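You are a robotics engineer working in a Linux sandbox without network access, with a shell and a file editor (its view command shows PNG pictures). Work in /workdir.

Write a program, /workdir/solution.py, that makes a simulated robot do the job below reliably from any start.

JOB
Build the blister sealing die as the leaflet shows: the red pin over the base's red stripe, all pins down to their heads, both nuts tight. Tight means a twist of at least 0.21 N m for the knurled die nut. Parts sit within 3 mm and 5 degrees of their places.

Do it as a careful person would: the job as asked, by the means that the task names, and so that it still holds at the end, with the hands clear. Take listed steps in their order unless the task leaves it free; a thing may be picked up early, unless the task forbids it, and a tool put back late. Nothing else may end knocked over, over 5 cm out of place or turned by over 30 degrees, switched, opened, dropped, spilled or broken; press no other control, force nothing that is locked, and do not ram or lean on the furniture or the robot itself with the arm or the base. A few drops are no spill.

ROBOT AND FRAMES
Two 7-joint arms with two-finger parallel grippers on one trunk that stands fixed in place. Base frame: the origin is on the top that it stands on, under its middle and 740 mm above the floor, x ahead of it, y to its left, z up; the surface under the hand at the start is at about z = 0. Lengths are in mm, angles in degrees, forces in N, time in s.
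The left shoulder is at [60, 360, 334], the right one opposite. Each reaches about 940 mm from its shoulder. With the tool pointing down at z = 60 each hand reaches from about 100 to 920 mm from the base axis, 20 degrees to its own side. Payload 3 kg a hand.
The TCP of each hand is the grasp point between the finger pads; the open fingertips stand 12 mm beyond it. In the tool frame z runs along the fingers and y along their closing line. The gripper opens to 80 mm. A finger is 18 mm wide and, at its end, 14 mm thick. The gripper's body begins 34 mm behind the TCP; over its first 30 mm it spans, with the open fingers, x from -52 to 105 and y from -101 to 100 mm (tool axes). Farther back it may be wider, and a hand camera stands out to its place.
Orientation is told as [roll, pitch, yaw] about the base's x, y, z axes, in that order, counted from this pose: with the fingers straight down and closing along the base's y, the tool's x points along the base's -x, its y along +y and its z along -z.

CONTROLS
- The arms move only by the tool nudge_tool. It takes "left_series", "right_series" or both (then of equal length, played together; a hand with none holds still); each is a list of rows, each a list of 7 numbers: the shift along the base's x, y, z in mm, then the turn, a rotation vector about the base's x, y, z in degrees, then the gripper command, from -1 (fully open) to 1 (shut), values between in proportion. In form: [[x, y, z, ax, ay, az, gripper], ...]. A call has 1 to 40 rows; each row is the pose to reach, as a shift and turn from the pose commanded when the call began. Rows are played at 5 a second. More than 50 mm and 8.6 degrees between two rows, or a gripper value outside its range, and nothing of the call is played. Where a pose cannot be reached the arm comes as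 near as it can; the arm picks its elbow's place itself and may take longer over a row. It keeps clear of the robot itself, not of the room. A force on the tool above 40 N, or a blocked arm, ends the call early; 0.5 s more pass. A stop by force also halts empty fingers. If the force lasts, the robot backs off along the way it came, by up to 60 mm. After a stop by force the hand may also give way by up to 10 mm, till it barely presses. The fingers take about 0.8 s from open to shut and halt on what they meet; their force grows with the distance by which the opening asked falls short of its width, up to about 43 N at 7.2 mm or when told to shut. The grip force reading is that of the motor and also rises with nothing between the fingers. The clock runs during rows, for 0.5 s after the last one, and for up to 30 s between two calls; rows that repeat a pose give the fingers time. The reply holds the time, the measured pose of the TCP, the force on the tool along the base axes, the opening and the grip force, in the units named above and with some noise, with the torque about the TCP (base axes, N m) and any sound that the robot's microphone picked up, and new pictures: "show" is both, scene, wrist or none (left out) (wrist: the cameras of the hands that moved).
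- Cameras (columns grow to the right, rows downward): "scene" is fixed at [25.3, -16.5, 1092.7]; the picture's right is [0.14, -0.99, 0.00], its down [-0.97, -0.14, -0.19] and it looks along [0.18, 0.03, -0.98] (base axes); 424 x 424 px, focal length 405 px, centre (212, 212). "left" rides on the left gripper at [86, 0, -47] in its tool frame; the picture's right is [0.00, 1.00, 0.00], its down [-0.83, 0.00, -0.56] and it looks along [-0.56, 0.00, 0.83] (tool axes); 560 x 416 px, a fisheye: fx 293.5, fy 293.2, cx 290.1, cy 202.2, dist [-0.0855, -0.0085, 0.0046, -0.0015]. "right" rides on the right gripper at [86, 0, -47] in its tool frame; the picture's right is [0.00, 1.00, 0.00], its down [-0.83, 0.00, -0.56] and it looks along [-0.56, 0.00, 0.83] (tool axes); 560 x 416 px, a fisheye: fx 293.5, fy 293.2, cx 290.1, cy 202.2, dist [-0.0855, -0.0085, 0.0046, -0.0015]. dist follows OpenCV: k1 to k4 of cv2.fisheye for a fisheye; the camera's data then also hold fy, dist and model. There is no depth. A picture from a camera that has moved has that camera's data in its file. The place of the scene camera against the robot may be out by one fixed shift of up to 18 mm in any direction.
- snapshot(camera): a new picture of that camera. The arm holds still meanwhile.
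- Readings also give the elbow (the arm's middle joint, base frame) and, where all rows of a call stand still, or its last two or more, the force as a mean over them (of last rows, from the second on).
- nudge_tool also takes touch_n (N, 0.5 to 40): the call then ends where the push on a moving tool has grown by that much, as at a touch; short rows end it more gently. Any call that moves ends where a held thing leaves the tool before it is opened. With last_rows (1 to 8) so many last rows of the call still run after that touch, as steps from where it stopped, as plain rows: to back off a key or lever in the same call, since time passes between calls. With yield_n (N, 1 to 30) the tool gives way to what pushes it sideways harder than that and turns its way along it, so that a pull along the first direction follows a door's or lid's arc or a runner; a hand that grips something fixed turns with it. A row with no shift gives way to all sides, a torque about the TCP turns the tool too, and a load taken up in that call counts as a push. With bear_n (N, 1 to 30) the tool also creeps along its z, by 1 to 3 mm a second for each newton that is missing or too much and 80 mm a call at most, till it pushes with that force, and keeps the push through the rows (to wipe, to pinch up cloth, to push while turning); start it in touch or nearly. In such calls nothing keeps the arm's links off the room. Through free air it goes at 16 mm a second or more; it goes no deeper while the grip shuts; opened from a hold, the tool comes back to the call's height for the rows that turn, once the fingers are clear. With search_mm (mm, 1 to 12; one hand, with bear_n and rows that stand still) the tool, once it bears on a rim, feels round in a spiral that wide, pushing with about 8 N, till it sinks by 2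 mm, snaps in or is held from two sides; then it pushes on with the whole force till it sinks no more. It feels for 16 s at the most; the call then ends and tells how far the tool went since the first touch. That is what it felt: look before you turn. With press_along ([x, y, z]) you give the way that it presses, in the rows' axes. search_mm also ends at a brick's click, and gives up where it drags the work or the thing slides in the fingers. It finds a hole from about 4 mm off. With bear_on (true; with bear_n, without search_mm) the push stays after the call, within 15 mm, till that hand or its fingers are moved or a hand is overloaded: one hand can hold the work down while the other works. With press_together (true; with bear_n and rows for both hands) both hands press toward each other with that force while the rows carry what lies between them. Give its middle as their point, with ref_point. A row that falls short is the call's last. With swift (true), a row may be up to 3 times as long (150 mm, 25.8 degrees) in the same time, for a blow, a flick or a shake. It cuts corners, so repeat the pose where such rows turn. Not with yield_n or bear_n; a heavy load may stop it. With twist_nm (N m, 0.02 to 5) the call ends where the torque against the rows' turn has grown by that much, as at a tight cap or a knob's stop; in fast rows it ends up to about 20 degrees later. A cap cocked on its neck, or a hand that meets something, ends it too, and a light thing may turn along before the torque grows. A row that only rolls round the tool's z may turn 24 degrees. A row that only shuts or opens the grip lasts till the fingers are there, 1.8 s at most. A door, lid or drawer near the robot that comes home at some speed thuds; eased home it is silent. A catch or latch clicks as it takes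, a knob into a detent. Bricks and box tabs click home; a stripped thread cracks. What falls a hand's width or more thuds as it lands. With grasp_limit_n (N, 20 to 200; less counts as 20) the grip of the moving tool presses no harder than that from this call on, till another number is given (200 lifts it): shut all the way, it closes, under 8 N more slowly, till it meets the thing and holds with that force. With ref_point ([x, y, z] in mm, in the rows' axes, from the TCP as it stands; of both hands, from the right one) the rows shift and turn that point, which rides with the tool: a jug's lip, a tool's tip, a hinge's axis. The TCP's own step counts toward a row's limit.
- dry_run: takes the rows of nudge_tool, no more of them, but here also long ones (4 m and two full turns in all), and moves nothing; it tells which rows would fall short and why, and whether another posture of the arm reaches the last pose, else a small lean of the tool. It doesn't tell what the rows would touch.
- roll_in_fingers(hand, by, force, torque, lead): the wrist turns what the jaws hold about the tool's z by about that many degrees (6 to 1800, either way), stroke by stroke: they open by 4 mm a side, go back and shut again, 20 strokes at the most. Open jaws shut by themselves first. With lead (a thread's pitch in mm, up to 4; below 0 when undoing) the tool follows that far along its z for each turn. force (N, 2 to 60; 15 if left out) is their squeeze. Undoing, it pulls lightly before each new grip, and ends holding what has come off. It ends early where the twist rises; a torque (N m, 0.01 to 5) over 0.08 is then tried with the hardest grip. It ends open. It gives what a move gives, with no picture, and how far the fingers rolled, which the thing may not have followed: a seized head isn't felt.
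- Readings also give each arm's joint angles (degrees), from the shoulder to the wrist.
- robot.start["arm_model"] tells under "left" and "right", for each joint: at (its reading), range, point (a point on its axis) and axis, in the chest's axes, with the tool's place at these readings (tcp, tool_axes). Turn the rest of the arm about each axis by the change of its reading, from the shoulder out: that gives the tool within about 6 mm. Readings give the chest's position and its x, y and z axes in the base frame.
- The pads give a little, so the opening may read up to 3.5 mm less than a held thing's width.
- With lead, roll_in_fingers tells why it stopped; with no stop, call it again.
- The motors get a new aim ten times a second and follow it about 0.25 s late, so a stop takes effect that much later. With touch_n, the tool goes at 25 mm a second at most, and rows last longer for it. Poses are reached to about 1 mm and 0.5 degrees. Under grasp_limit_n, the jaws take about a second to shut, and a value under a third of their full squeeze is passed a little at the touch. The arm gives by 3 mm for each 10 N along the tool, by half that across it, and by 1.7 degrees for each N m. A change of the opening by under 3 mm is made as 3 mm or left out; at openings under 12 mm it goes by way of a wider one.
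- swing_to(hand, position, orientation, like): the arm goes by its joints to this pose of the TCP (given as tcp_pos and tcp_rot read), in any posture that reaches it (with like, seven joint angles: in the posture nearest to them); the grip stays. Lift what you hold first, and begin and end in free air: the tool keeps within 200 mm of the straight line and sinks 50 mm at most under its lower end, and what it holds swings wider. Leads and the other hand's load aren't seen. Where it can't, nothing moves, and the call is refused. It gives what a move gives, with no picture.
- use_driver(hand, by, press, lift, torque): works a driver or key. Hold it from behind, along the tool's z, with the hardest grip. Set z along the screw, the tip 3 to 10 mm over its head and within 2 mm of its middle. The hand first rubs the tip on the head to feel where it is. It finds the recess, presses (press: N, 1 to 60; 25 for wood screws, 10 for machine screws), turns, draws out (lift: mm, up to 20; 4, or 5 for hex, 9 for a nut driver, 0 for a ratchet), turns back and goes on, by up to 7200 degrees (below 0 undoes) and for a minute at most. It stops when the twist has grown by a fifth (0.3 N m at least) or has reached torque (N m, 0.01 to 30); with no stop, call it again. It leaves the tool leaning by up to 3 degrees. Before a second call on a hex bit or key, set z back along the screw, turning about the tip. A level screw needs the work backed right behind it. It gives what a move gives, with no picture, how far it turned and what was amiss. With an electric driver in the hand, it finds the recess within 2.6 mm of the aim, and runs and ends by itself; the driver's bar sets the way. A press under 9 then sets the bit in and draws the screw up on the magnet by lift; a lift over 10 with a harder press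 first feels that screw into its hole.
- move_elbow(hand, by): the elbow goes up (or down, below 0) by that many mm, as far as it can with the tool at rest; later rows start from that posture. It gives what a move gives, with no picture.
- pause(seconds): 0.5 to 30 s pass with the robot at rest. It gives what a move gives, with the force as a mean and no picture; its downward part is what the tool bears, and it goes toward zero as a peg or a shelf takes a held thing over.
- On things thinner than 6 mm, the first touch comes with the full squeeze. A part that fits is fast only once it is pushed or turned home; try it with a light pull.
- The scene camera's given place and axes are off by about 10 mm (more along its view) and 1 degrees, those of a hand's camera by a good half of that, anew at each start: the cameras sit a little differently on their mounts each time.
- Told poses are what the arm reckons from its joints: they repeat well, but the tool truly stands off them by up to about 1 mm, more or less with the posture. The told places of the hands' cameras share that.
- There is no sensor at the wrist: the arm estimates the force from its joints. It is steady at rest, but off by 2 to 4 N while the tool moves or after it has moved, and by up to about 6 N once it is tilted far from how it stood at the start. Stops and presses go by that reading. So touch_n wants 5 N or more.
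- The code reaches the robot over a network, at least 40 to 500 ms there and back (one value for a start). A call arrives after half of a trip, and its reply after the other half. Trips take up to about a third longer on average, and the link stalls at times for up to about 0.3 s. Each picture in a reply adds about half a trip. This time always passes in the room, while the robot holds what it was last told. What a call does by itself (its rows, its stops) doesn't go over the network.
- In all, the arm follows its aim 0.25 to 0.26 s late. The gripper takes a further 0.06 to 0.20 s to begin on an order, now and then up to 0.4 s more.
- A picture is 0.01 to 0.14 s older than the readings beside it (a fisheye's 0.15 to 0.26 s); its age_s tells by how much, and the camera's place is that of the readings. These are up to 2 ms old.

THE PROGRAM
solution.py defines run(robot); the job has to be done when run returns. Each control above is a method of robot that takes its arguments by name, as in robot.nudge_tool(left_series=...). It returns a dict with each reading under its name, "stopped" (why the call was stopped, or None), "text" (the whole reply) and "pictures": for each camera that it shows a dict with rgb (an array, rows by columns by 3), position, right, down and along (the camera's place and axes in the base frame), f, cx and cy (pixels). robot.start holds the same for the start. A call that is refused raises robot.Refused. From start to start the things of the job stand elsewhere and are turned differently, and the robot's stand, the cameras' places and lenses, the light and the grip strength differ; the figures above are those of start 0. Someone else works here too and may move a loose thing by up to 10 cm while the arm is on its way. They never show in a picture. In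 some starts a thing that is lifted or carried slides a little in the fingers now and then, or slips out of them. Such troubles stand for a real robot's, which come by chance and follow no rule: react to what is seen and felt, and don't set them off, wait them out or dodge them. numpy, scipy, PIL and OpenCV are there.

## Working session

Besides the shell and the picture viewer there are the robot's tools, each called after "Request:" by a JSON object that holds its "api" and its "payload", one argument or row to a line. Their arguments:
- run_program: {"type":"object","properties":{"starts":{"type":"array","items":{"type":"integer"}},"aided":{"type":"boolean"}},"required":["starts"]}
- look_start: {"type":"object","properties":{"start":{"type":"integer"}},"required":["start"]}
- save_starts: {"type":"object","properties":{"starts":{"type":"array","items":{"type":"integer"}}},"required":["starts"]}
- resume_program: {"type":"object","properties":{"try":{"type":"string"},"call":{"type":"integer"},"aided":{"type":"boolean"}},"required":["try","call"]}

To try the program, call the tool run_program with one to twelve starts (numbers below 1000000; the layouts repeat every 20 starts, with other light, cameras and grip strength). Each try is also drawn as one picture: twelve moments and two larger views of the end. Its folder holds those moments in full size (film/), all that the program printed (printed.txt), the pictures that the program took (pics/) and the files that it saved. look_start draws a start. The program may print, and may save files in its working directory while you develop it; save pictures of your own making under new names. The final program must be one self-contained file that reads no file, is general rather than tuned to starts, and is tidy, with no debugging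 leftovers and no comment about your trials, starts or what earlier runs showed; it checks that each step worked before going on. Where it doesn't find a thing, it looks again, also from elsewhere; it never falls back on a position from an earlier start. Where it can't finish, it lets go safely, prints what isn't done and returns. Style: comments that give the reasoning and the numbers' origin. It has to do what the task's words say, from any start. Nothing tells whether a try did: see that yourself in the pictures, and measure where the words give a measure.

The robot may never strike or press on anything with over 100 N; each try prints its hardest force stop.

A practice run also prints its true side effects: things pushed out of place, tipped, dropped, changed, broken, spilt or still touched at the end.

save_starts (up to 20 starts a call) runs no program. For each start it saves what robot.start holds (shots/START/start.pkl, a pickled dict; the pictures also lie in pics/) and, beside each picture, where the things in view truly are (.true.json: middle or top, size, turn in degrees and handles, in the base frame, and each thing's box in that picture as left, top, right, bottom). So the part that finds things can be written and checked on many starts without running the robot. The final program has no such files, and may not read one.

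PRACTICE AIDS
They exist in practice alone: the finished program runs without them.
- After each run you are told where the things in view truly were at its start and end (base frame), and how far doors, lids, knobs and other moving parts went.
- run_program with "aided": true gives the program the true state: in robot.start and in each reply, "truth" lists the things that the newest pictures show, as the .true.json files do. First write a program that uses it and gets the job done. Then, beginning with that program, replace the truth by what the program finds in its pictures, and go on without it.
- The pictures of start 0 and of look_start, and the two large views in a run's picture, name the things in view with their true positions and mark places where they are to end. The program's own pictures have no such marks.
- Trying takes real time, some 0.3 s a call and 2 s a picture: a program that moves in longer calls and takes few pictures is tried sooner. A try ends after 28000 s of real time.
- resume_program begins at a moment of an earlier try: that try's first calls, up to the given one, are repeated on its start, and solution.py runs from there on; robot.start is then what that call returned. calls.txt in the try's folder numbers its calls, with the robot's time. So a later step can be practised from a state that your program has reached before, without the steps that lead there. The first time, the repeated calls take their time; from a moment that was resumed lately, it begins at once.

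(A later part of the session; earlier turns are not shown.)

Request:
{"api": "run_program", "payload": {
  "starts": [2,8,11,12,19,10,13,15],
  "aided": true
}}

```text
start 2: the program ran to its end; ended at 1350 s after 642 calls; force stops 1, the hardest at 45 N; side effects: none; picture: runs/017_start2/film.png
truly, at the start (base frame, mm): brown cavity plate middle [230.0, 305.0, 21.0], turned -90.0 degrees; orange sealing gasket middle [230.0, -365.0, 19.0], turned -90.0 degrees; brass guide pin middle [402.0, 192.0, 18.0], turned -163.0 degrees; brass guide pin middle [413.0, 264.0, 6.0], turned -85.0 degrees; brass guide pin middle [351.0, -56.0, 18.0], turned 68.0 degrees; die spacer middle [368.0, -159.0, 18.0], turned -93.0 degrees; die spacer middle [365.0, -209.0, 18.0], turned -93.0 degrees; knurled die nut middle [363.0, -259.0, 12.0], turned -93.0 degrees; knurled die nut middle [360.0, -314.0, 12.0], turned -93.0 degrees; leaflet middle [534.0, -47.0, 133.0], turned -92.0 degrees; die parts tray middle [364.0, -239.0, 6.0], turned -93.0 degrees
truly, at the end (base frame, mm): brown cavity plate middle [249.0, -29.0, 45.0], turned -90.0 degrees; orange sealing gasket middle [249.0, -30.0, 53.0], turned -90.0 degrees; brass guide pin middle [205.0, -30.0, 55.0], turned 93.0 degrees; brass guide pin middle [294.0, 11.0, 55.0], turned 10.0 degrees; brass guide pin middle [293.0, -69.0, 55.0], turned 63.0 degrees; red stop pin middle [249.0, -102.0, 55.0], turned 68.0 degrees; die spacer middle [250.0, -148.0, 26.0], turned -92.0 degrees; knurled die nut middle [250.0, -148.0, 63.0], turned -103.0 degrees; knurled die nut middle [250.0, 88.0, 63.0], turned 28.0 degrees
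[226] the brass pin is not where it was seen
[642] The die is built and both nuts are tight.

start 8: the program ran to its end; ended at 1174 s after 599 calls; force stops 0; side effects: none; picture: runs/017_start8/film.png
truly, at the start (base frame, mm): brown cavity plate middle [230.0, 205.0, 21.0], turned -90.0 degrees; orange sealing gasket middle [230.0, -465.0, 19.0], turned -90.0 degrees; brass guide pin middle [424.0, 264.0, 18.0], turned 42.0 degrees; brass guide pin middle [499.0, 146.0, 18.0], turned 67.0 degrees; brass guide pin middle [422.0, 217.0, 18.0], turned -113.0 degrees; red stop pin middle [106.0, -177.0, 18.0], turned -4.0 degrees; die spacer middle [367.0, -272.0, 18.0], turned -83.0 degrees; die spacer middle [373.0, -322.0, 18.0], turned -83.0 degrees; knurled die nut middle [380.0, -372.0, 12.0], turned -83.0 degrees; knurled die nut middle [387.0, -426.0, 12.0], turned -83.0 degrees; leaflet middle [561.0, -150.0, 133.0], turned -89.0 degrees; die parts tray middle [377.0, -352.0, 6.0], turned -83.0 degrees
truly, at the end (base frame, mm): brown cavity plate middle [249.0, -129.0, 45.0], turned -90.0 degrees; orange sealing gasket middle [249.0, -129.0, 53.0], turned -90.0 degrees; brass guide pin middle [293.0, -89.0, 55.0], turned -3.0 degrees; brass guide pin middle [294.0, -169.0, 55.0], turned 34.0 degrees; brass guide pin middle [205.0, -129.0, 55.0], turned -173.0 degrees; red stop pin middle [249.0, -201.0, 55.0], turned -82.0 degrees; die spacer middle [250.0, -248.0, 26.0], turned -94.0 degrees; knurled die nut middle [250.0, -12.0, 63.0], turned 58.0 degrees; knurled die nut middle [250.0, -248.0, 63.0], turned -46.0 degrees
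[599] The die is built and both nuts are tight.

start 11: the program ran to its end; ended at 1043 s after 535 calls; force stops 0; side effects: none; picture: runs/017_start11/film.png
truly, at the start (base frame, mm): brown cavity plate middle [280.0, 205.0, 21.0], turned -90.0 degrees; orange sealing gasket middle [280.0, -465.0, 19.0], turned -90.0 degrees; brass guide pin middle [582.0, 127.0, 18.0], turned 82.0 degrees; brass guide pin middle [237.0, 44.0, 18.0], turned -5.0 degrees; red stop pin middle [408.0, -177.0, 18.0], turned 126.0 degrees; die spacer middle [394.0, -320.0, 18.0], turned -86.0 degrees; die spacer middle [397.0, -370.0, 18.0], turned -86.0 degrees; knurled die nut middle [400.0, -420.0, 12.0], turned -86.0 degrees; knurled die nut middle [404.0, -475.0, 12.0], turned -86.0 degrees; leaflet middle [598.0, -133.0, 133.0], turned -88.0 degrees; die parts tray middle [399.0, -400.0, 6.0], turned -86.0 degrees
truly, at the end (base frame, mm): brown cavity plate middle [300.0, -129.0, 45.0], turned -90.0 degrees; orange sealing gasket middle [299.0, -129.0, 52.0], turned -90.0 degrees; brass guide pin middle [343.0, -169.0, 55.0], turned 37.0 degrees; brass guide pin middle [255.0, -130.0, 55.0], turned -17.0 degrees; brass guide pin middle [344.0, -89.0, 55.0], turned -16.0 degrees; red stop pin middle [299.0, -202.0, 55.0], turned 65.0 degrees; die spacer middle [300.0, -248.0, 26.0], turned -116.0 degrees; knurled die nut middle [300.0, -12.0, 63.0], turned 96.0 degrees; knurled die nut middle [300.0, -248.0, 63.0], turned -104.0 degrees; die parts tray middle [399.0, -400.0, 6.0], turned -86.0 degrees
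[535] The die is built and both nuts are tight.

start 12: the program ran to its end; ended at 1260 s after 821 calls; force stops 0; side effects: none; picture: runs/017_start12/film.png
truly, at the start (base frame, mm): brown cavity plate middle [230.0, 205.0, 21.0], turned -90.0 degrees; orange sealing gasket middle [230.0, -465.0, 19.0], turned -90.0 degrees; brass guide pin middle [313.0, -58.0, 16.0], turned 13.0 degrees; brass guide pin middle [502.0, 119.0, 18.0], turned -78.0 degrees; brass guide pin middle [406.0, -24.0, 18.0], turned -177.0 degrees; red stop pin middle [464.0, 144.0, 18.0], turned -153.0 degrees; die spacer middle [383.0, -220.0, 18.0], turned -93.0 degrees; die spacer middle [380.0, -270.0, 18.0], turned -93.0 degrees; knurled die nut middle [378.0, -319.0, 12.0], turned -93.0 degrees; knurled die nut middle [375.0, -374.0, 12.0], turned -93.0 degrees; leaflet middle [565.0, -182.0, 133.0], turned -91.0 degrees; die parts tray middle [379.0, -300.0, 6.0], turned -93.0 degrees
truly, at the end (base frame, mm): brown cavity plate middle [250.0, -129.0, 45.0], turned -90.0 degrees; orange sealing gasket middle [230.0, -465.0, 19.0], turned -90.0 degrees; brass guide pin middle [436.0, 82.0, 18.0], turned 67.0 degrees; brass guide pin middle [502.0, 119.0, 18.0], turned -78.0 degrees; brass guide pin middle [406.0, -24.0, 18.0], turned -177.0 degrees; red stop pin middle [464.0, 144.0, 18.0], turned -153.0 degrees; die spacer middle [250.0, -249.0, 26.0], turned -110.0 degrees; knurled die nut middle [378.0, -319.0, 12.0], turned -93.0 degrees; knurled die nut middle [375.0, -374.0, 12.0], turned -93.0 degrees
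[147] the brass pin slipped out of the fingers
[336] no way was found to take a gasket
[390] no way was found to take a gasket
[443] no way was found to take a gasket
[496] no way was found to take a gasket
[552] no way was found to take a gasket
[605] no way was found to take a gasket
[658] no way was found to take a gasket
[711] no way was found to take a gasket
[765] no way was found to take a gasket
[818] no way was found to take a gasket
[821] Not done: a gasket is not fitted; a brass pin is not fitted; a brass pin is not fitted; a brass pin is not fit

start 19: the program ran to its end; ended at 1117 s after 611 calls; force stops 0; side effects: none; picture: runs/017_start19/film.png
truly, at the start (base frame, mm): brown cavity plate middle [280.0, 255.0, 21.0], turned -90.0 degrees; orange sealing gasket middle [280.0, -415.0, 19.0], turned -90.0 degrees; brass guide pin middle [372.0, 237.0, 18.0], turned 15.0 degrees; brass guide pin middle [235.0, -196.0, 18.0], turned -149.0 degrees; red stop pin middle [388.0, -47.0, 18.0], turned 42.0 degrees; die spacer middle [394.0, -263.0, 18.0], turned -86.0 degrees; die spacer middle [398.0, -313.0, 18.0], turned -86.0 degrees; knurled die nut middle [402.0, -363.0, 12.0], turned -86.0 degrees; knurled die nut middle [406.0, -417.0, 12.0], turned -86.0 degrees; leaflet middle [550.0, 37.0, 133.0], turned -86.0 degrees; die parts tray middle [400.0, -343.0, 6.0], turned -86.0 degrees
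truly, at the end (base frame, mm): brown cavity plate middle [300.0, -79.0, 45.0], turned -90.0 degrees; orange sealing gasket middle [300.0, -79.0, 52.0], turned -90.0 degrees; brass guide pin middle [256.0, -79.0, 55.0], turned -91.0 degrees; brass guide pin middle [344.0, -40.0, 55.0], turned 145.0 degrees; brass guide pin middle [344.0, -119.0, 55.0], turned 100.0 degrees; red stop pin middle [300.0, -152.0, 55.0], turned -81.0 degrees; die spacer middle [300.0, -198.0, 26.0], turned -114.0 degrees; knurled die nut middle [300.0, 38.0, 63.0], turned 63.0 degrees; knurled die nut middle [300.0, -198.0, 63.0], turned -24.0 degrees
[611] The die is built and both nuts are tight.

start 10: the program ran to its end; ended at 969 s after 662 calls; force stops 0; side effects: none; picture: runs/017_start10/film.png
truly, at the start (base frame, mm): brown cavity plate middle [230.0, 205.0, 21.0], turned -90.0 degrees; orange sealing gasket middle [230.0, -465.0, 19.0], turned -90.0 degrees; brass guide pin middle [423.0, -36.0, 18.0], turned -83.0 degrees; brass guide pin middle [356.0, -141.0, 18.0], turned 26.0 degrees; die spacer middle [380.0, -315.0, 18.0], turned -100.0 degrees; die spacer middle [371.0, -364.0, 18.0], turned -100.0 degrees; knurled die nut middle [362.0, -413.0, 12.0], turned -100.0 degrees; knurled die nut middle [352.0, -468.0, 12.0], turned -100.0 degrees; leaflet middle [544.0, -133.0, 133.0], turned -90.0 degrees; die parts tray middle [365.0, -394.0, 6.0], turned -100.0 degrees
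truly, at the end (base frame, mm): brown cavity plate middle [250.0, -129.0, 45.0], turned -90.0 degrees; orange sealing gasket middle [230.0, -465.0, 19.0], turned -90.0 degrees; brass guide pin middle [423.0, -36.0, 18.0], turned -83.0 degrees; brass guide pin middle [356.0, -141.0, 18.0], turned 26.0 degrees; brass guide pin middle [174.0, -4.0, 18.0], turned -129.0 degrees; red stop pin middle [122.0, -70.0, 18.0], turned 117.0 degrees; die spacer middle [249.0, -248.0, 26.0], turned -87.0 degrees; knurled die nut middle [379.0, -210.0, 8.0], turned -41.0 degrees; knurled die nut middle [369.0, -78.0, 8.0], turned -41.0 degrees; die parts tray middle [365.0, -394.0, 6.0], turned -100.0 degrees
[283] no way was found to take a gasket
[340] no way was found to take a gasket
[393] no way was found to take a gasket
[446] no way was found to take a gasket
[499] no way was found to take a gasket
[553] no way was found to take a gasket
[606] no way was found to take a gasket
[659] no way was found to take a gasket
[662] Not done: a gasket is not fitted; a brass pin is not fitted; a brass pin is not fitted; a brass pin is not fit

start 13: the program ran to its end; ended at 1014 s after 657 calls; force stops 0; side effects: none; picture: runs/017_start13/film.png
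truly, at the start (base frame, mm): brown cavity plate middle [230.0, 205.0, 21.0], turned -90.0 degrees; orange sealing gasket middle [230.0, -465.0, 19.0], turned -90.0 degrees; brass guide pin middle [161.0, -44.0, 18.0], turned 82.0 degrees; brass guide pin middle [409.0, 89.0, 18.0], turned -36.0 degrees; brass guide pin middle [392.0, -206.0, 18.0], turned 141.0 degrees; red stop pin middle [314.0, 73.0, 18.0], turned -118.0 degrees; die spacer middle [363.0, -336.0, 18.0], turned -94.0 degrees; die spacer middle [359.0, -385.0, 18.0], turned -94.0 degrees; knurled die nut middle [355.0, -435.0, 12.0], turned -94.0 degrees; knurled die nut middle [351.0, -490.0, 12.0], turned -94.0 degrees; leaflet middle [530.0, -152.0, 133.0], turned -87.0 degrees; die parts tray middle [357.0, -415.0, 6.0], turned -94.0 degrees
truly, at the end (base frame, mm): brown cavity plate middle [250.0, -129.0, 45.0], turned -90.0 degrees; orange sealing gasket middle [230.0, -465.0, 19.0], turned -90.0 degrees; brass guide pin middle [161.0, -44.0, 18.0], turned 82.0 degrees; brass guide pin middle [409.0, 89.0, 18.0], turned -36.0 degrees; brass guide pin middle [392.0, -206.0, 18.0], turned 141.0 degrees; red stop pin middle [314.0, 73.0, 18.0], turned -118.0 degrees; die spacer middle [250.0, -247.0, 26.0], turned -154.0 degrees; knurled die nut middle [142.0, 50.0, 8.0], turned 42.0 degrees; knurled die nut middle [369.0, -144.0, 8.0], turned -109.0 degrees; die parts tray middle [357.0, -415.0, 6.0], turned -94.0 degrees
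[278] no way was found to take a gasket
[335] no way was found to take a gasket
[388] no way was found to take a gasket
[441] no way was found to take a gasket
[494] no way was found to take a gasket
[548] no way was found to take a gasket
[601] no way was found to take a gasket
[654] no way was found to take a gasket
[657] Not done: a gasket is not fitted; a brass pin is not fitted; a brass pin is not fitted; a brass pin is not fit

start 15: the program ran to its end; ended at 1479 s after 884 calls; force stops 0; side effects: none; picture: runs/017_start15/film.png
truly, at the start (base frame, mm): brown cavity plate middle [230.0, 205.0, 21.0], turned -90.0 degrees; orange sealing gasket middle [230.0, -465.0, 19.0], turned -90.0 degrees; brass guide pin middle [453.0, 145.0, 18.0], turned -132.0 degrees; brass guide pin middle [298.0, 26.0, 18.0], turned -134.0 degrees; red stop pin middle [420.0, 51.0, 18.0], turned -11.0 degrees; die spacer middle [386.0, -346.0, 18.0], turned -90.0 degrees; die spacer middle [386.0, -396.0, 18.0], turned -90.0 degrees; knurled die nut middle [386.0, -446.0, 12.0], turned -90.0 degrees; knurled die nut middle [386.0, -501.0, 12.0], turned -90.0 degrees; leaflet middle [566.0, -93.0, 133.0], turned -90.0 degrees; die parts tray middle [386.0, -426.0, 6.0], turned -90.0 degrees
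truly, at the end (base frame, mm): brown cavity plate middle [251.0, -130.0, 45.0], turned -90.0 degrees; orange sealing gasket middle [230.0, -465.0, 19.0], turned -90.0 degrees; brass guide pin middle [453.0, 145.0, 18.0], turned -132.0 degrees; brass guide pin middle [298.0, 26.0, 18.0], turned -134.0 degrees; brass guide pin middle [28.0, 146.0, 18.0], turned 140.0 degrees; red stop pin middle [420.0, 51.0, 18.0], turned -11.0 degrees; die spacer middle [250.0, -248.0, 26.0], turned -117.0 degrees; knurled die nut middle [388.0, -229.0, 8.0], turned -90.0 degrees; knurled die nut middle [389.0, -136.0, 8.0], turned -69.0 degrees; die parts tray middle [386.0, -426.0, 6.0], turned -90.0 degrees
[90] the spacer slipped out of the fingers
[171] the spacer slipped out of the fingers
[248] the spacer slipped out of the fingers
[507] no way was found to take a gasket
[563] no way was found to take a gasket
[616] no way was found to take a gasket
[669] no way was found to take a gasket
[722] no way was found to take a gasket
[775] no way was found to take a gasket
[828] no way was found to take a gasket
[881] no way was found to take a gasket
[884] Not done: a gasket is not fitted; a brass pin is not fitted; a brass pin is not fitted; a brass pin is not fit
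```

```bash
cd /workdir; for r in 10 12 13 15 8; do echo "== $r"; grep -n "dry" runs/017_start$r/log.txt | head -12 | cut -c1-220; done; grep "PLAN gasket" runs/017_start*/log.txt | cut -c1-260
```

```text
== 10
137:[169 260s]   dry left hand would fall short: row 10 (row 10: the arm would meet the other arm; short by 21.0 mm and 1.0 degrees; another posture of the arm reaches the last pose)
138:[170 260s]   dry left hand would fall short: row 10 (row 10: the arm would meet the other arm; short by 21.0 mm and 1.0 degrees; no clear posture reaches the last pose from here)
139:[171 260s]   dry left hand would fall short: row 10, 11, 12, 13, 14 (row 10: the arm would meet the other arm; short by 31.0 mm and 2.0 degrees; another posture of the arm reaches the las
140:[172 260s]   dry left hand would fall short: row 10, 11, 12, 13 (row 10: the arm would meet the other arm; short by 31.0 mm and 2.0 degrees; another posture of the arm reaches the last po
141:[173 260s]   dry left hand would fall short: row 13 (row 13: the arm would meet the robot's body; short by 29.0 mm and 0.0 degrees; another posture of the arm reaches the last pose)
142:[174 260s]   dry left hand would fall short: row 13 (row 13: the arm would meet the robot's body; short by 29.0 mm and 0.0 degrees; no clear posture reaches the last pose from here)
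143:[175 260s]   dry left hand would fall short: row 12, 13, 14, 15 (row 12: the arm would meet the robot's body; short by 74.0 mm and 0.0 degrees; another posture of the arm reaches the last
144:[176 260s]   dry left hand would fall short: row 12, 13 (row 12: the arm would meet the robot's body; short by 74.0 mm and 0.0 degrees; another posture of the arm reaches the last pose)
145:[177 260s]   dry left hand would fall short: row 13, 14 (row 13: the arm would meet the robot's body; short by 34.0 mm and 0.0 degrees; another posture of the arm reaches the last pose)
146:[178 260s]   dry left hand would fall short: row 13 (row 13: the arm would meet the robot's body; short by 34.0 mm and 0.0 degrees; no clear posture reaches the last pose from here)
147:[179 260s]   dry left hand would fall short: row 10, 11, 12, 13, 14 (row 10: the arm would meet the other arm; short by 31.0 mm and 2.0 degrees; another posture of the arm reaches the las
148:[180 260s]   dry left hand would fall short: row 10, 11, 12, 13 (row 10: the arm would meet the other arm; short by 31.0 mm and 2.0 degrees; another posture of the arm reaches the last po
== 12
226:[285 467s]   dry left hand would fall short: row 10 (row 10: the arm would meet the other arm; short by 20.0 mm and 1.0 degrees; another posture of the arm reaches the last pose)
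227:[286 467s]   dry left hand would fall short: row 10 (row 10: the arm would meet the other arm; short by 20.0 mm and 1.0 degrees; no clear posture reaches the last pose from here)
228:[287 467s]   dry left hand would fall short: row 10, 11, 12, 13, 14 (row 10: the arm would meet the other arm; short by 31.0 mm and 2.0 degrees; another posture of the arm reaches the las
229:[288 467s]   dry left hand would fall short: row 10, 11, 12, 13 (row 10: the arm would meet the other arm; short by 31.0 mm and 2.0 degrees; another posture of the arm reaches the last po
230:[289 467s]   dry left hand would fall short: row 13 (row 13: the arm would meet the robot's body; short by 26.0 mm and 0.0 degrees; another posture of the arm reaches the last pose)
231:[290 467s]   dry left hand would fall short: row 13 (row 13: the arm would meet the robot's body; short by 26.0 mm and 0.0 degrees; no clear posture reaches the last pose from here)
232:[291 467s]   dry left hand would fall short: row 12, 13, 14, 15 (row 12: the arm would meet the robot's body; short by 69.0 mm and 0.0 degrees; another posture of the arm reaches the last
233:[292 467s]   dry left hand would fall short: row 12, 13 (row 12: the arm would meet the robot's body; short by 69.0 mm and 0.0 degrees; another posture of the arm reaches the last pose)
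234:[293 467s]   dry left hand would fall short: row 13, 14 (row 13: the arm would meet the robot's body; short by 31.0 mm and 0.0 degrees; another posture of the arm reaches the last pose)
235:[294 467s]   dry left hand would fall short: row 13 (row 13: the arm would meet the robot's body; short by 31.0 mm and 0.0 degrees; no clear posture reaches the last pose from here)
236:[295 467s]   dry left hand would fall short: row 10, 12 (row 10: the arm would meet the other arm; short by 21.0 mm and 1.0 degrees; another posture of the arm reaches the last pose)
237:[296 467s]   dry left hand would fall short: row 10, 12 (row 10: the arm would meet the other arm; short by 21.0 mm and 1.0 degrees; another posture of the arm reaches the last pose)
== 13
138:[170 272s]   dry left hand would fall short: row 10 (row 10: the arm would meet the other arm; short by 22.0 mm and 1.0 degrees; another posture of the arm reaches the last pose)
139:[171 272s]   dry left hand would fall short: row 10 (row 10: the arm would meet the other arm; short by 22.0 mm and 1.0 degrees; no clear posture reaches the last pose from here)
140:[172 272s]   dry left hand would fall short: row 10, 11, 12, 13, 14 (row 10: the arm would meet the other arm; short by 31.0 mm and 2.0 degrees; another posture of the arm reaches the las
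141:[173 272s]   dry left hand would fall short: row 10, 11, 12, 13 (row 10: the arm would meet the other arm; short by 31.0 mm and 2.0 degrees; another posture of the arm reaches the last po
142:[174 272s]   dry left hand would fall short: row 13 (row 13: the arm would meet the robot's body; short by 26.0 mm and 0.0 degrees; another posture of the arm reaches the last pose)
143:[175 272s]   dry left hand would fall short: row 13 (row 13: the arm would meet the robot's body; short by 26.0 mm and 0.0 degrees; no clear posture reaches the last pose from here)
144:[176 272s]   dry left hand would fall short: row 12, 13, 14, 15 (row 12: the arm would meet the robot's body; short by 71.0 mm and 0.0 degrees; another posture of the arm reaches the last
145:[177 272s]   dry left hand would fall short: row 12, 13 (row 12: the arm would meet the robot's body; short by 71.0 mm and 0.0 degrees; another posture of the arm reaches the last pose)
146:[178 272s]   dry left hand would fall short: row 13, 14 (row 13: the arm would meet the robot's body; short by 31.0 mm and 0.0 degrees; another posture of the arm reaches the last pose)
147:[179 272s]   dry left hand would fall short: row 13 (row 13: the arm would meet the robot's body; short by 31.0 mm and 0.0 degrees; no clear posture reaches the last pose from here)
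148:[180 272s]   dry left hand would fall short: row 10, 12, 13, 14 (row 10: the arm would meet the other arm; short by 21.0 mm and 1.0 degrees; another posture of the arm reaches the last po
149:[181 272s]   dry left hand would fall short: row 10, 12, 13 (row 10: the arm would meet the other arm; short by 21.0 mm and 1.0 degrees; another posture of the arm reaches the last pose)
== 15
316:[402 697s]   dry left hand would fall short: row 10 (row 10: the arm would meet the other arm; short by 20.0 mm and 1.0 degrees; another posture of the arm reaches the last pose)
317:[403 697s]   dry left hand would fall short: row 10 (row 10: the arm would meet the other arm; short by 20.0 mm and 1.0 degrees; no clear posture reaches the last pose from here)
318:[404 697s]   dry left hand would fall short: row 10, 11, 12, 13, 14 (row 10: the arm would meet the other arm; short by 31.0 mm and 2.0 degrees; another posture of the arm reaches the las
319:[405 697s]   dry left hand would fall short: row 10, 11, 12, 13 (row 10: the arm would meet the other arm; short by 31.0 mm and 2.0 degrees; another posture of the arm reaches the last po
320:[406 697s]   dry left hand would fall short: row 13 (row 13: the arm would meet the robot's body; short by 26.0 mm and 0.0 degrees; another posture of the arm reaches the last pose)
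321:[407 697s]   dry left hand would fall short: row 13 (row 13: the arm would meet the robot's body; short by 26.0 mm and 0.0 degrees; no clear posture reaches the last pose from here)
322:[408 697s]   dry left hand would fall short: row 12, 13, 14, 15 (row 12: the arm would meet the robot's body; short by 68.0 mm and 0.0 degrees; another posture of the arm reaches the last
323:[409 697s]   dry left hand would fall short: row 12, 13 (row 12: the arm would meet the robot's body; short by 68.0 mm and 0.0 degrees; another posture of the arm reaches the last pose)
324:[410 697s]   dry left hand would fall short: row 13 (row 13: the arm would meet the robot's body; short by 30.0 mm and 0.0 degrees; another posture of the arm reaches the last pose)
325:[411 697s]   dry left hand would fall short: row 13 (row 13: the arm would meet the robot's body; short by 30.0 mm and 0.0 degrees; no clear posture reaches the last pose from here)
326:[412 697s]   dry left hand would fall short: row 10, 12 (row 10: the arm would meet the other arm; short by 20.0 mm and 1.0 degrees; another posture of the arm reaches the last pose)
327:[413 697s]   dry left hand would fall short: row 10, 12 (row 10: the arm would meet the other arm; short by 20.0 mm and 1.0 degrees; another posture of the arm reaches the last pose)
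== 8
275:[336 506s]   dry left hand would fall short: row 10, 11, 12, 13, 14, 15, 16 (row 10: the arm would meet the other arm; short by 15.0 mm and 2.0 degrees; another posture of the arm reaches
276:[337 506s]   dry left hand would fall short: row 10, 11, 12, 13 (row 10: the arm would meet the other arm; short by 15.0 mm and 2.0 degrees; another posture of the arm reaches the last po
277:[338 506s]   dry left hand would fall short: row 10, 11, 12, 13, 14, 15, 16, 17, 18 (row 10: the arm would meet the other arm; short by 14.0 mm and 1.0 degrees; another posture of the arm
278:[339 506s]   dry left hand would fall short: row 10, 11, 12, 13 (row 10: the arm would meet the other arm; short by 14.0 mm and 1.0 degrees; another posture of the arm reaches the last po
runs/017_start11/log.txt:[166 247s] within_reach PLAN gasket at [ 279.9 -463.8   21.7] tilt 0.3 yaw -90.1 -> right cost 1.2+0.4 grasp [ 317.4 -463.9   27.5] rpy [  0.3 -15.   89.8] place [ 337.3 -128.7   61.6] rpy [ -0.  -14.9  89.8] short 0.0  cpu 0.1
runs/017_start11/log.txt:[175 259s] within_reach PLAN gasket at [ 279.8 -464.4   21.8] tilt 0.3 yaw -90.2 -> right cost 0.6+0.4 grasp [ 317.3 -464.5   27.8] rpy [  0.  -15.   89.8] place [ 337.3 -128.7   61.6] rpy [ -0.  -14.7  89.8] short 0.0  cpu 0.1
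runs/017_start19/log.txt:[258 379s] within_reach PLAN gasket at [ 280.1 -414.5   21.9] tilt 0.3 yaw -90.0 -> left cost 1.0+0.1 grasp [ 317.6 -414.5   27.9] rpy [ -0.1 -15.  -90. ] place [338.5 -79.   61.5] rpy [  0.  -15.3 -90.1] short 0.0  cpu 0.1
runs/017_start19/log.txt:[268 393s] within_reach PLAN gasket at [ 281.6 -414.8   21.7] tilt 0.1 yaw -90.2 -> left cost 0.1+0.1 grasp [ 319.1 -414.9   27.7] rpy [  0.1 -15.  -90.2] place [338.5 -79.   61.5] rpy [ -0.  -14.9 -90.1] short 0.0  cpu 0.1
runs/017_start2/log.txt:[188 307s] within_reach PLAN gasket at [ 228.3 -365.    21.7] tilt 0.2 yaw -90.1 -> left cost 3.4+0.2 grasp [ 265.9 -335.    27.8] rpy [ -0. -15. -90.] place [286.5   1.1  61.4] rpy [ -0.  -15.2 -90.2] short 0.0  cpu 0.1
runs/017_start2/log.txt:[198 326s] within_reach PLAN gasket at [ 229.2 -364.4   21.7] tilt 0.3 yaw -90.2 -> left cost 2.8+0.2 grasp [ 266.9 -334.6   27.5] rpy [  0.1 -15.  -90.3] place [286.5   1.   61.4] rpy [ -0.  -14.7 -90.2] short 0.0  cpu 0.0
runs/017_start8/log.txt:[220 341s] within_reach PLAN gasket at [ 229.4 -464.8   21. ] tilt 0.1 yaw -90.0 -> left cost 1.3+0.3 grasp [ 266.9 -464.8   27.1] rpy [  0.1 -20.  -90. ] place [ 286.2 -129.1   61.4] rpy [ -0.  -20.  -89.9] short 0.0  cpu 0.1
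runs/017_start8/log.txt:[228 350s] within_reach PLAN gasket at [ 229.3 -465.6   21.5] tilt 0.2 yaw -89.9 -> left cost 0.7+0.2 grasp [ 266.8 -465.5   27.3] rpy [ -0.2 -20.  -89.9] place [ 286.2 -129.2   61.4] rpy [  0.  -19.9 -89.9] short 0.0  cpu 0.1
```

```bash
cd /workdir && cat exp_probe.py | sed -n 1,70p | cut -c1-220; grep -v "^\[.*nudge" runs/016_start12/log.txt | cut -c1-200 | sed -n 8,115p
```

```text
def run(robot):
    robot=Spy(robot); job=Job(robot); L,R=job.hands
    def q(h): return vec(h.reply[h.side+'_joint angles']).round()
    for hand in job.hands: hand.go(Pose(vec(hand.aim.p[:2], PARK[2]), hand.aim.R))
    for hand in job.hands[::-1]: job.use(hand)
    job.park()
    for h in job.hands: log('Q park',h.side,q(h),h.reply[h.side+'_elbow'])
    empty=Heights([])
    def dry(h,poses): 
        t=robot.r.dry_run(**h.rows(poses))['text']; return t
    def swing(h,p,rot,like):
        try:
            r=robot.r.swing_to(hand=h.side,position=list(map(float,p)),orientation=list(map(float,rot)),like=list(map(float,like))); h.note(r); h.aim=h.pose
            log('Q swing',h.side,q(h),h.pose.p,h.reply[h.side+'_elbow'],'t',r['time'],r['stopped'])
        except robot.Refused as e: log('Q refused',str(e)[:200])
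    swing(L,(370,560,420),(0,0,0),(-33,-20,0,130,0,70,-33))
    swing(R,(370,-560,420),(0,0,0),(-33,-20,0,130,0,70,-33))
    import re
    def first(t):
        m=re.search(r'\(row (\d+): ([^;]*)',t); return (int(m[1]),m[2][-22:]) if m else (None,'')
    # toward the pole and the other arm's foot
    for h in (L,):
        for name,c,dirs in (('pole',(0,0),(0,45,80,-35)),('foot',(60,-360),(0,45,80))):
            for d in dirs:
                u=turn(UP,d)[:,0]
                for yaw,pitch in ((0,0),(-45,0),(-90,0),(-135,0),(-179,0),(0,20),(-90,20),(-90,-20),(-179,-20)):
                    rs=np.arange(260,20,-10); ps_=[Pose(vec(c,25)+r*u,tool(yaw,pitch)) for r in rs]
                    way=thinned(h.route(h.aim,ps_[0].raised(100),empty,np.zeros((0,3))),10)
                    k,why=first(dry(h,way+ps_))
                    if k is None: log('P',name,d,yaw,pitch,'free'); continue
                    i=k-1-len(way)
                    if i<=0: log('P',name,d,yaw,pitch,'early',i,why); continue
                    last=ps_[i-1]; gap=np.hypot(*(last.apply(BODY)[:,:2]-c).T); j=gap.argmin()
                    log('P',name,d,yaw,pitch,'last ok r',rs[i-1],why,'body gap',round(gap[j]),BODY[j].round())
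    # the far gasket under several parks
    for park,like in (((370,-560,420),(-33,-20,0,130,0,70,-33)),((250,-700,420),(-60,-20,0,130,0,70,-45)),((60,-760,420),(-90,-20,0,130,0,70,-45)),((100,-860,420),(-85,20,0,100,0,70,-45))):
        heading=bearing(vec(park)-R.shoulder); yaw=0 if park[0]>300 else heading+45
        R.travel(Pose(park,tool(yaw)),empty); log('Q moved',q(R),R.reply['right_elbow']); swing(R,park,(0,0,yaw),like)
        for g in ((267,-465),(267,-415),(267,-365),(317,-465),(193,-415),(193,-315)):
            out=[]
            for off in (0,30):
                for lean in (0,-10,-20):
                    p=Pose([g[0],g[1]+off,27],tool(-90,lean))
                    way=thinned(L.route(L.aim,p.raised(115),empty,np.zeros((0,3))),10)
                    k,why=first(dry(L,way+[p.raised(115),p])); out.append('ok' if k is None else f'{k}{why[-6:]}')
            log('G',park,g,out)
    log('END')
[5 12s] P pole 0 -135 0 last ok r 90  meet the robot's body body gap 6 [ -58.  -66. -115.]
[5 12s] P pole 0 -179 0 last ok r 90  meet the robot's body body gap 3 [ -88.   -0. -115.]
[5 12s] P pole 0 0 20 last ok r 100  meet the robot's body body gap 18 [112.  -4. -66.]
[5 12s] P pole 0 -90 20 last ok r 140  meet the robot's body body gap 39 [  13. -101.  -34.]
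[5 12s] P pole 0 -90 -20 last ok r 140  meet the robot's body body gap 39 [ -13. -101.  -34.]
[5 12s] P pole 0 -179 -20 last ok r 80  meet the robot's body body gap 37 [ -88.   -0. -115.]
[5 12s] P pole 45 0 0 early -2 (1 is at the shoulder)
[5 12s] P pole 45 -45 0 early -2 (1 is at the shoulder)
[5 12s] P pole 45 -90 0 early -2 (1 is at the shoulder)
[5 12s] P pole 45 -135 0 early -2 (1 is at the shoulder)
[5 12s] P pole 45 -179 0 early -2 (1 is at the shoulder)
[5 12s] P pole 45 0 20 last ok r 120  meet the robot's body body gap 66 [  72.  -50. -115.]
[5 12s] P pole 45 -90 20 last ok r 210  meet the robot's body body gap 91 [ -50.  -72. -150.]
[5 12s] P pole 45 -90 -20 early -4  meet the robot's body
[5 12s] P pole 45 -179 -20 last ok r 120  meet the robot's body body gap 67 [ -72.   50. -115.]
[5 12s] P pole 80 0 0 early -4 (1 is at the shoulder)
[5 12s] P pole 80 -45 0 early -4  meet the robot's body
[5 12s] P pole 80 -90 0 early -4 (1 is at the shoulder)
[5 12s] P pole 80 -135 0 early -4 (1 is at the shoulder)
[5 12s] P pole 80 -179 0 early -4 (1 is at the shoulder)
[5 12s] P pole 80 0 20 early -4 (1 is at the shoulder)
[5 12s] P pole 80 -90 20 early -3 (1 is at the shoulder)
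[5 12s] P pole 80 -90 -20 early -5 (1 is at the shoulder)
[5 12s] P pole 80 -179 -20 early -4  meet the robot's body
[5 12s] P pole -35 0 0 last ok r 80  meet the robot's body body gap 8 [  72.   50. -115.]
[5 12s] P pole -35 -45 0 last ok r 140  meet the robot's body body gap 29 [112. -12. -66.]
[5 12s] P pole -35 -90 0 last ok r 110  meet the robot's body body gap 22 [  50.  -72. -115.]
[5 12s] P pole -35 -135 0 last ok r 140  meet the robot's body body gap 37 [ -22. -101. -104.]
[5 12s] P pole -35 -179 0 last ok r 80  meet the robot's body body gap 8 [ -72.  -50. -115.]
[5 12s] P pole -35 0 20 last ok r 80  meet the robot's body body gap 31 [  82.   31. -115.]
[5 12s] P pole -35 -90 20 last ok r 100  meet the robot's body body gap 42 [  66.  -58. -115.]
[5 12s] P pole -35 -90 -20 last ok r 130  meet the robot's body body gap 19 [  22. -101. -104.]
[5 12s] P pole -35 -179 -20 last ok r 80  meet the robot's body body gap 31 [ -82.  -31. -115.]
[5 12s] P foot 0 0 0 last ok r 210  meet the robot's body body gap 98 [112.  -4. -66.]
[5 12s] P foot 0 -45 0 last ok r 170  meet the robot's body body gap 82 [  66.  -58. -115.]
[5 12s] P foot 0 -90 0 last ok r 210  meet the robot's body body gap 109 [  -4. -101. -104.]
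[5 12s] P foot 0 -135 0 last ok r 170  meet the robot's body body gap 82 [ -66.  -58. -115.]
[5 12s] P foot 0 -179 0 last ok r 160 uld meet the other arm body gap 72 [ -88.   -0. -115.]
[5 12s] P foot 0 0 20 last ok r 180  meet the robot's body body gap 97 [112.  -4. -66.]
[5 12s] P foot 0 -90 20 early -1 the arm is stretched
[5 12s] P foot 0 -90 -20 last ok r 210  meet the robot's body body gap 109 [ -13. -101.  -34.]
[5 12s] P foot 0 -179 -20 last ok r 140  meet the robot's body body gap 97 [ -88.   -0. -115.]
[5 12s] P foot 45 0 0 last ok r 170 uld meet the other arm body gap 82 [  58.  -66. -115.]
[5 12s] P foot 45 -45 0 last ok r 210  meet the robot's body body gap 109 [  -4. -101. -104.]
[5 12s] P foot 45 -90 0 last ok r 170 uld meet the other arm body gap 82 [ -66.  -58. -115.]
[5 12s] P foot 45 -135 0 last ok r 160 uld meet the other arm body gap 72 [ -88.   -0. -115.]
[5 12s] P foot 45 -179 0 last ok r 180  meet the robot's body body gap 92 [ -66.   58. -115.]
[5 12s] P foot 45 0 20 last ok r 160  meet the robot's body body gap 105 [  22. -101.  -34.]
[5 12s] P foot 45 -90 20 last ok r 200  meet the robot's body body gap 81 [ -50.  -72. -150.]
[5 12s] P foot 45 -90 -20 last ok r 150  meet the robot's body body gap 96 [ -72.  -50. -115.]
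[5 12s] P foot 45 -179 -20 last ok r 150  meet the robot's body body gap 96 [ -72.   50. -115.]
[5 12s] P foot 80 0 0 last ok r 210  meet the robot's body body gap 107 [  22. -101. -104.]
[5 12s] P foot 80 -45 0 last ok r 180  meet the robot's body body gap 92 [ -50.  -72. -115.]
[5 12s] P foot 80 -90 0 last ok r 160 uld meet the other arm body gap 72 [ -87.  -11. -115.]
[5 12s] P foot 80 -135 0 last ok r 170  meet the robot's body body gap 82 [ -72.   50. -115.]
[5 12s] P foot 80 -179 0 last ok r 210  meet the robot's body body gap 107 [ -22.  101. -104.]
[5 12s] P foot 80 0 20 last ok r 200  meet the robot's body body gap 99 [  22. -101.  -34.]
[5 12s] P foot 80 -90 20 early -1 uld meet the other arm
[5 12s] P foot 80 -90 -20 last ok r 140  meet the robot's body body gap 96 [ -87.  -11. -115.]
[5 12s] P foot 80 -179 -20 last ok r 200  meet the robot's body body gap 100 [-22. 101. -34.]
[6 29s] Q moved [-33. -35.  -0. 139.  -0.  76. -33.] [-34.0, -300.1, 640.9]
[6 29s] Q swing right [-33. -35.   0. 139.   0.  76. -33.] [ 370.2 -559.7  420. ] [-34.0, -300.1, 640.9] t 29.5 None
[6 29s] G (370, -560, 420) (267, -465) ['10etched', '10er arm', '10er arm', '10er arm', '10er arm', '10er arm']
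[6 29s] G (370, -560, 420) (267, -415) ['10er arm', '10er arm', '10er arm', '10er arm', '10er arm', 'ok']
[6 29s] G (370, -560, 420) (267, -365) ['10er arm', '10er arm', 'ok', '10er arm', 'ok', 'ok']
[6 29s] G (370, -560, 420) (317, -465) ['10etched', '10etched', '12etched', '10etched', '12etched', 'ok']
[6 29s] G (370, -560, 420) (193, -415) ['10er arm', '10er arm', '10er arm', '10er arm', '10er arm', '10er arm']
[6 29s] G (370, -560, 420) (193, -315) ['10er arm', '10er arm', '10s body', '10er arm', '10er arm', '10s body']
[7 39s] Q moved [-44. -32. -14. 136.  -8.  76. -38.] [-25.0, -307.0, 644.8]
[7 39s] Q swing right [-60. -31.  -1. 136.  -0.  75. -45.] [ 250.  -699.9  420.3] [13.1, -281.9, 648.0] t 40.6 None
[7 39s] G (250, -700, 420) (267, -465) ['10etched', '10er arm', '10er arm', '10er arm', '10er arm', '10er arm']
[7 39s] G (250, -700, 420) (267, -415) ['10er arm', '10er arm', '10er arm', '10er arm', '10er arm', 'ok']
[7 39s] G (250, -700, 420) (267, -365) ['10er arm', '10er arm', 'ok', '10er arm', 'ok', 'ok']
[7 39s] G (250, -700, 420) (317, -465) ['10etched', '10etched', '10er arm', '10etched', '10er arm', '10er arm']
[7 39s] G (250, -700, 420) (193, -415) ['10er arm', '10er arm', '10er arm', '10er arm', '10er arm', '10er arm']
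[7 39s] G (250, -700, 420) (193, -315) ['10er arm', '10er arm', '10er arm', '10er arm', '10er arm', '10s body']
[8 50s] Q moved [-74. -30. -13. 134.  -7.  75. -39.] [18.0, -282.8, 649.0]
[8 50s] Q swing right [-87. -29.  -2. 134.  -1.  75. -44.] [  60.  -760.   420.1] [52.1, -281.0, 650.9] t 51.4 None
[8 50s] G (60, -760, 420) (267, -465) ['10etched', '10er arm', '10er arm', '10er arm', '10er arm', '10er arm']
[8 50s] G (60, -760, 420) (267, -415) ['10er arm', '10er arm', '10er arm', '10er arm', '10er arm', 'ok']
[8 50s] G (60, -760, 420) (267, -365) ['10er arm', 'ok', 'ok', '10er arm', 'ok', 'ok']
[8 50s] G (60, -760, 420) (317, -465) ['10etched', '10er arm', '10er arm', '10etched', '10er arm', '10er arm']
[8 50s] G (60, -760, 420) (193, -415) ['10er arm', '10er arm', '10er arm', '10er arm', '10er arm', '10er arm']
[8 50s] G (60, -760, 420) (193, -315) ['10er arm', '10er arm', '10s body', '10er arm', '10er arm', '10s body']
[9 59s] Q moved [-83. -11.  -2. 118.  -0.  73. -44.] [60.1, -383.1, 660.0]
[9 59s] Q swing right [-83. -11.  -2. 118.  -0.  73. -44.] [ 100.3 -860.3  420.3] [60.0, -382.0, 660.1] t 60.2 None
[9 59s] G (100, -860, 420) (267, -465) ['10etched', '10er arm', '10er arm', '10er arm', '10er arm', '10er arm']
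[9 59s] G (100, -860, 420) (267, -415) ['10er arm', '10er arm', '10er arm', '10er arm', '10er arm', 'ok']
[9 59s] G (100, -860, 420) (267, -365) ['10er arm', 'ok', 'ok', '10er arm', 'ok', 'ok']
[9 59s] G (100, -860, 420) (317, -465) ['10etched', '10er arm', '10er arm', '10etched', '10er arm', '10er arm']
[9 59s] G (100, -860, 420) (193, -415) ['10er arm', '10er arm', '10er arm', '10er arm', '10er arm', '10er arm']
[9 59s] G (100, -860, 420) (193, -315) ['10er arm', '10er arm', '10s body', '10er arm', '10er arm', '10s body']
[9 59s] END
```

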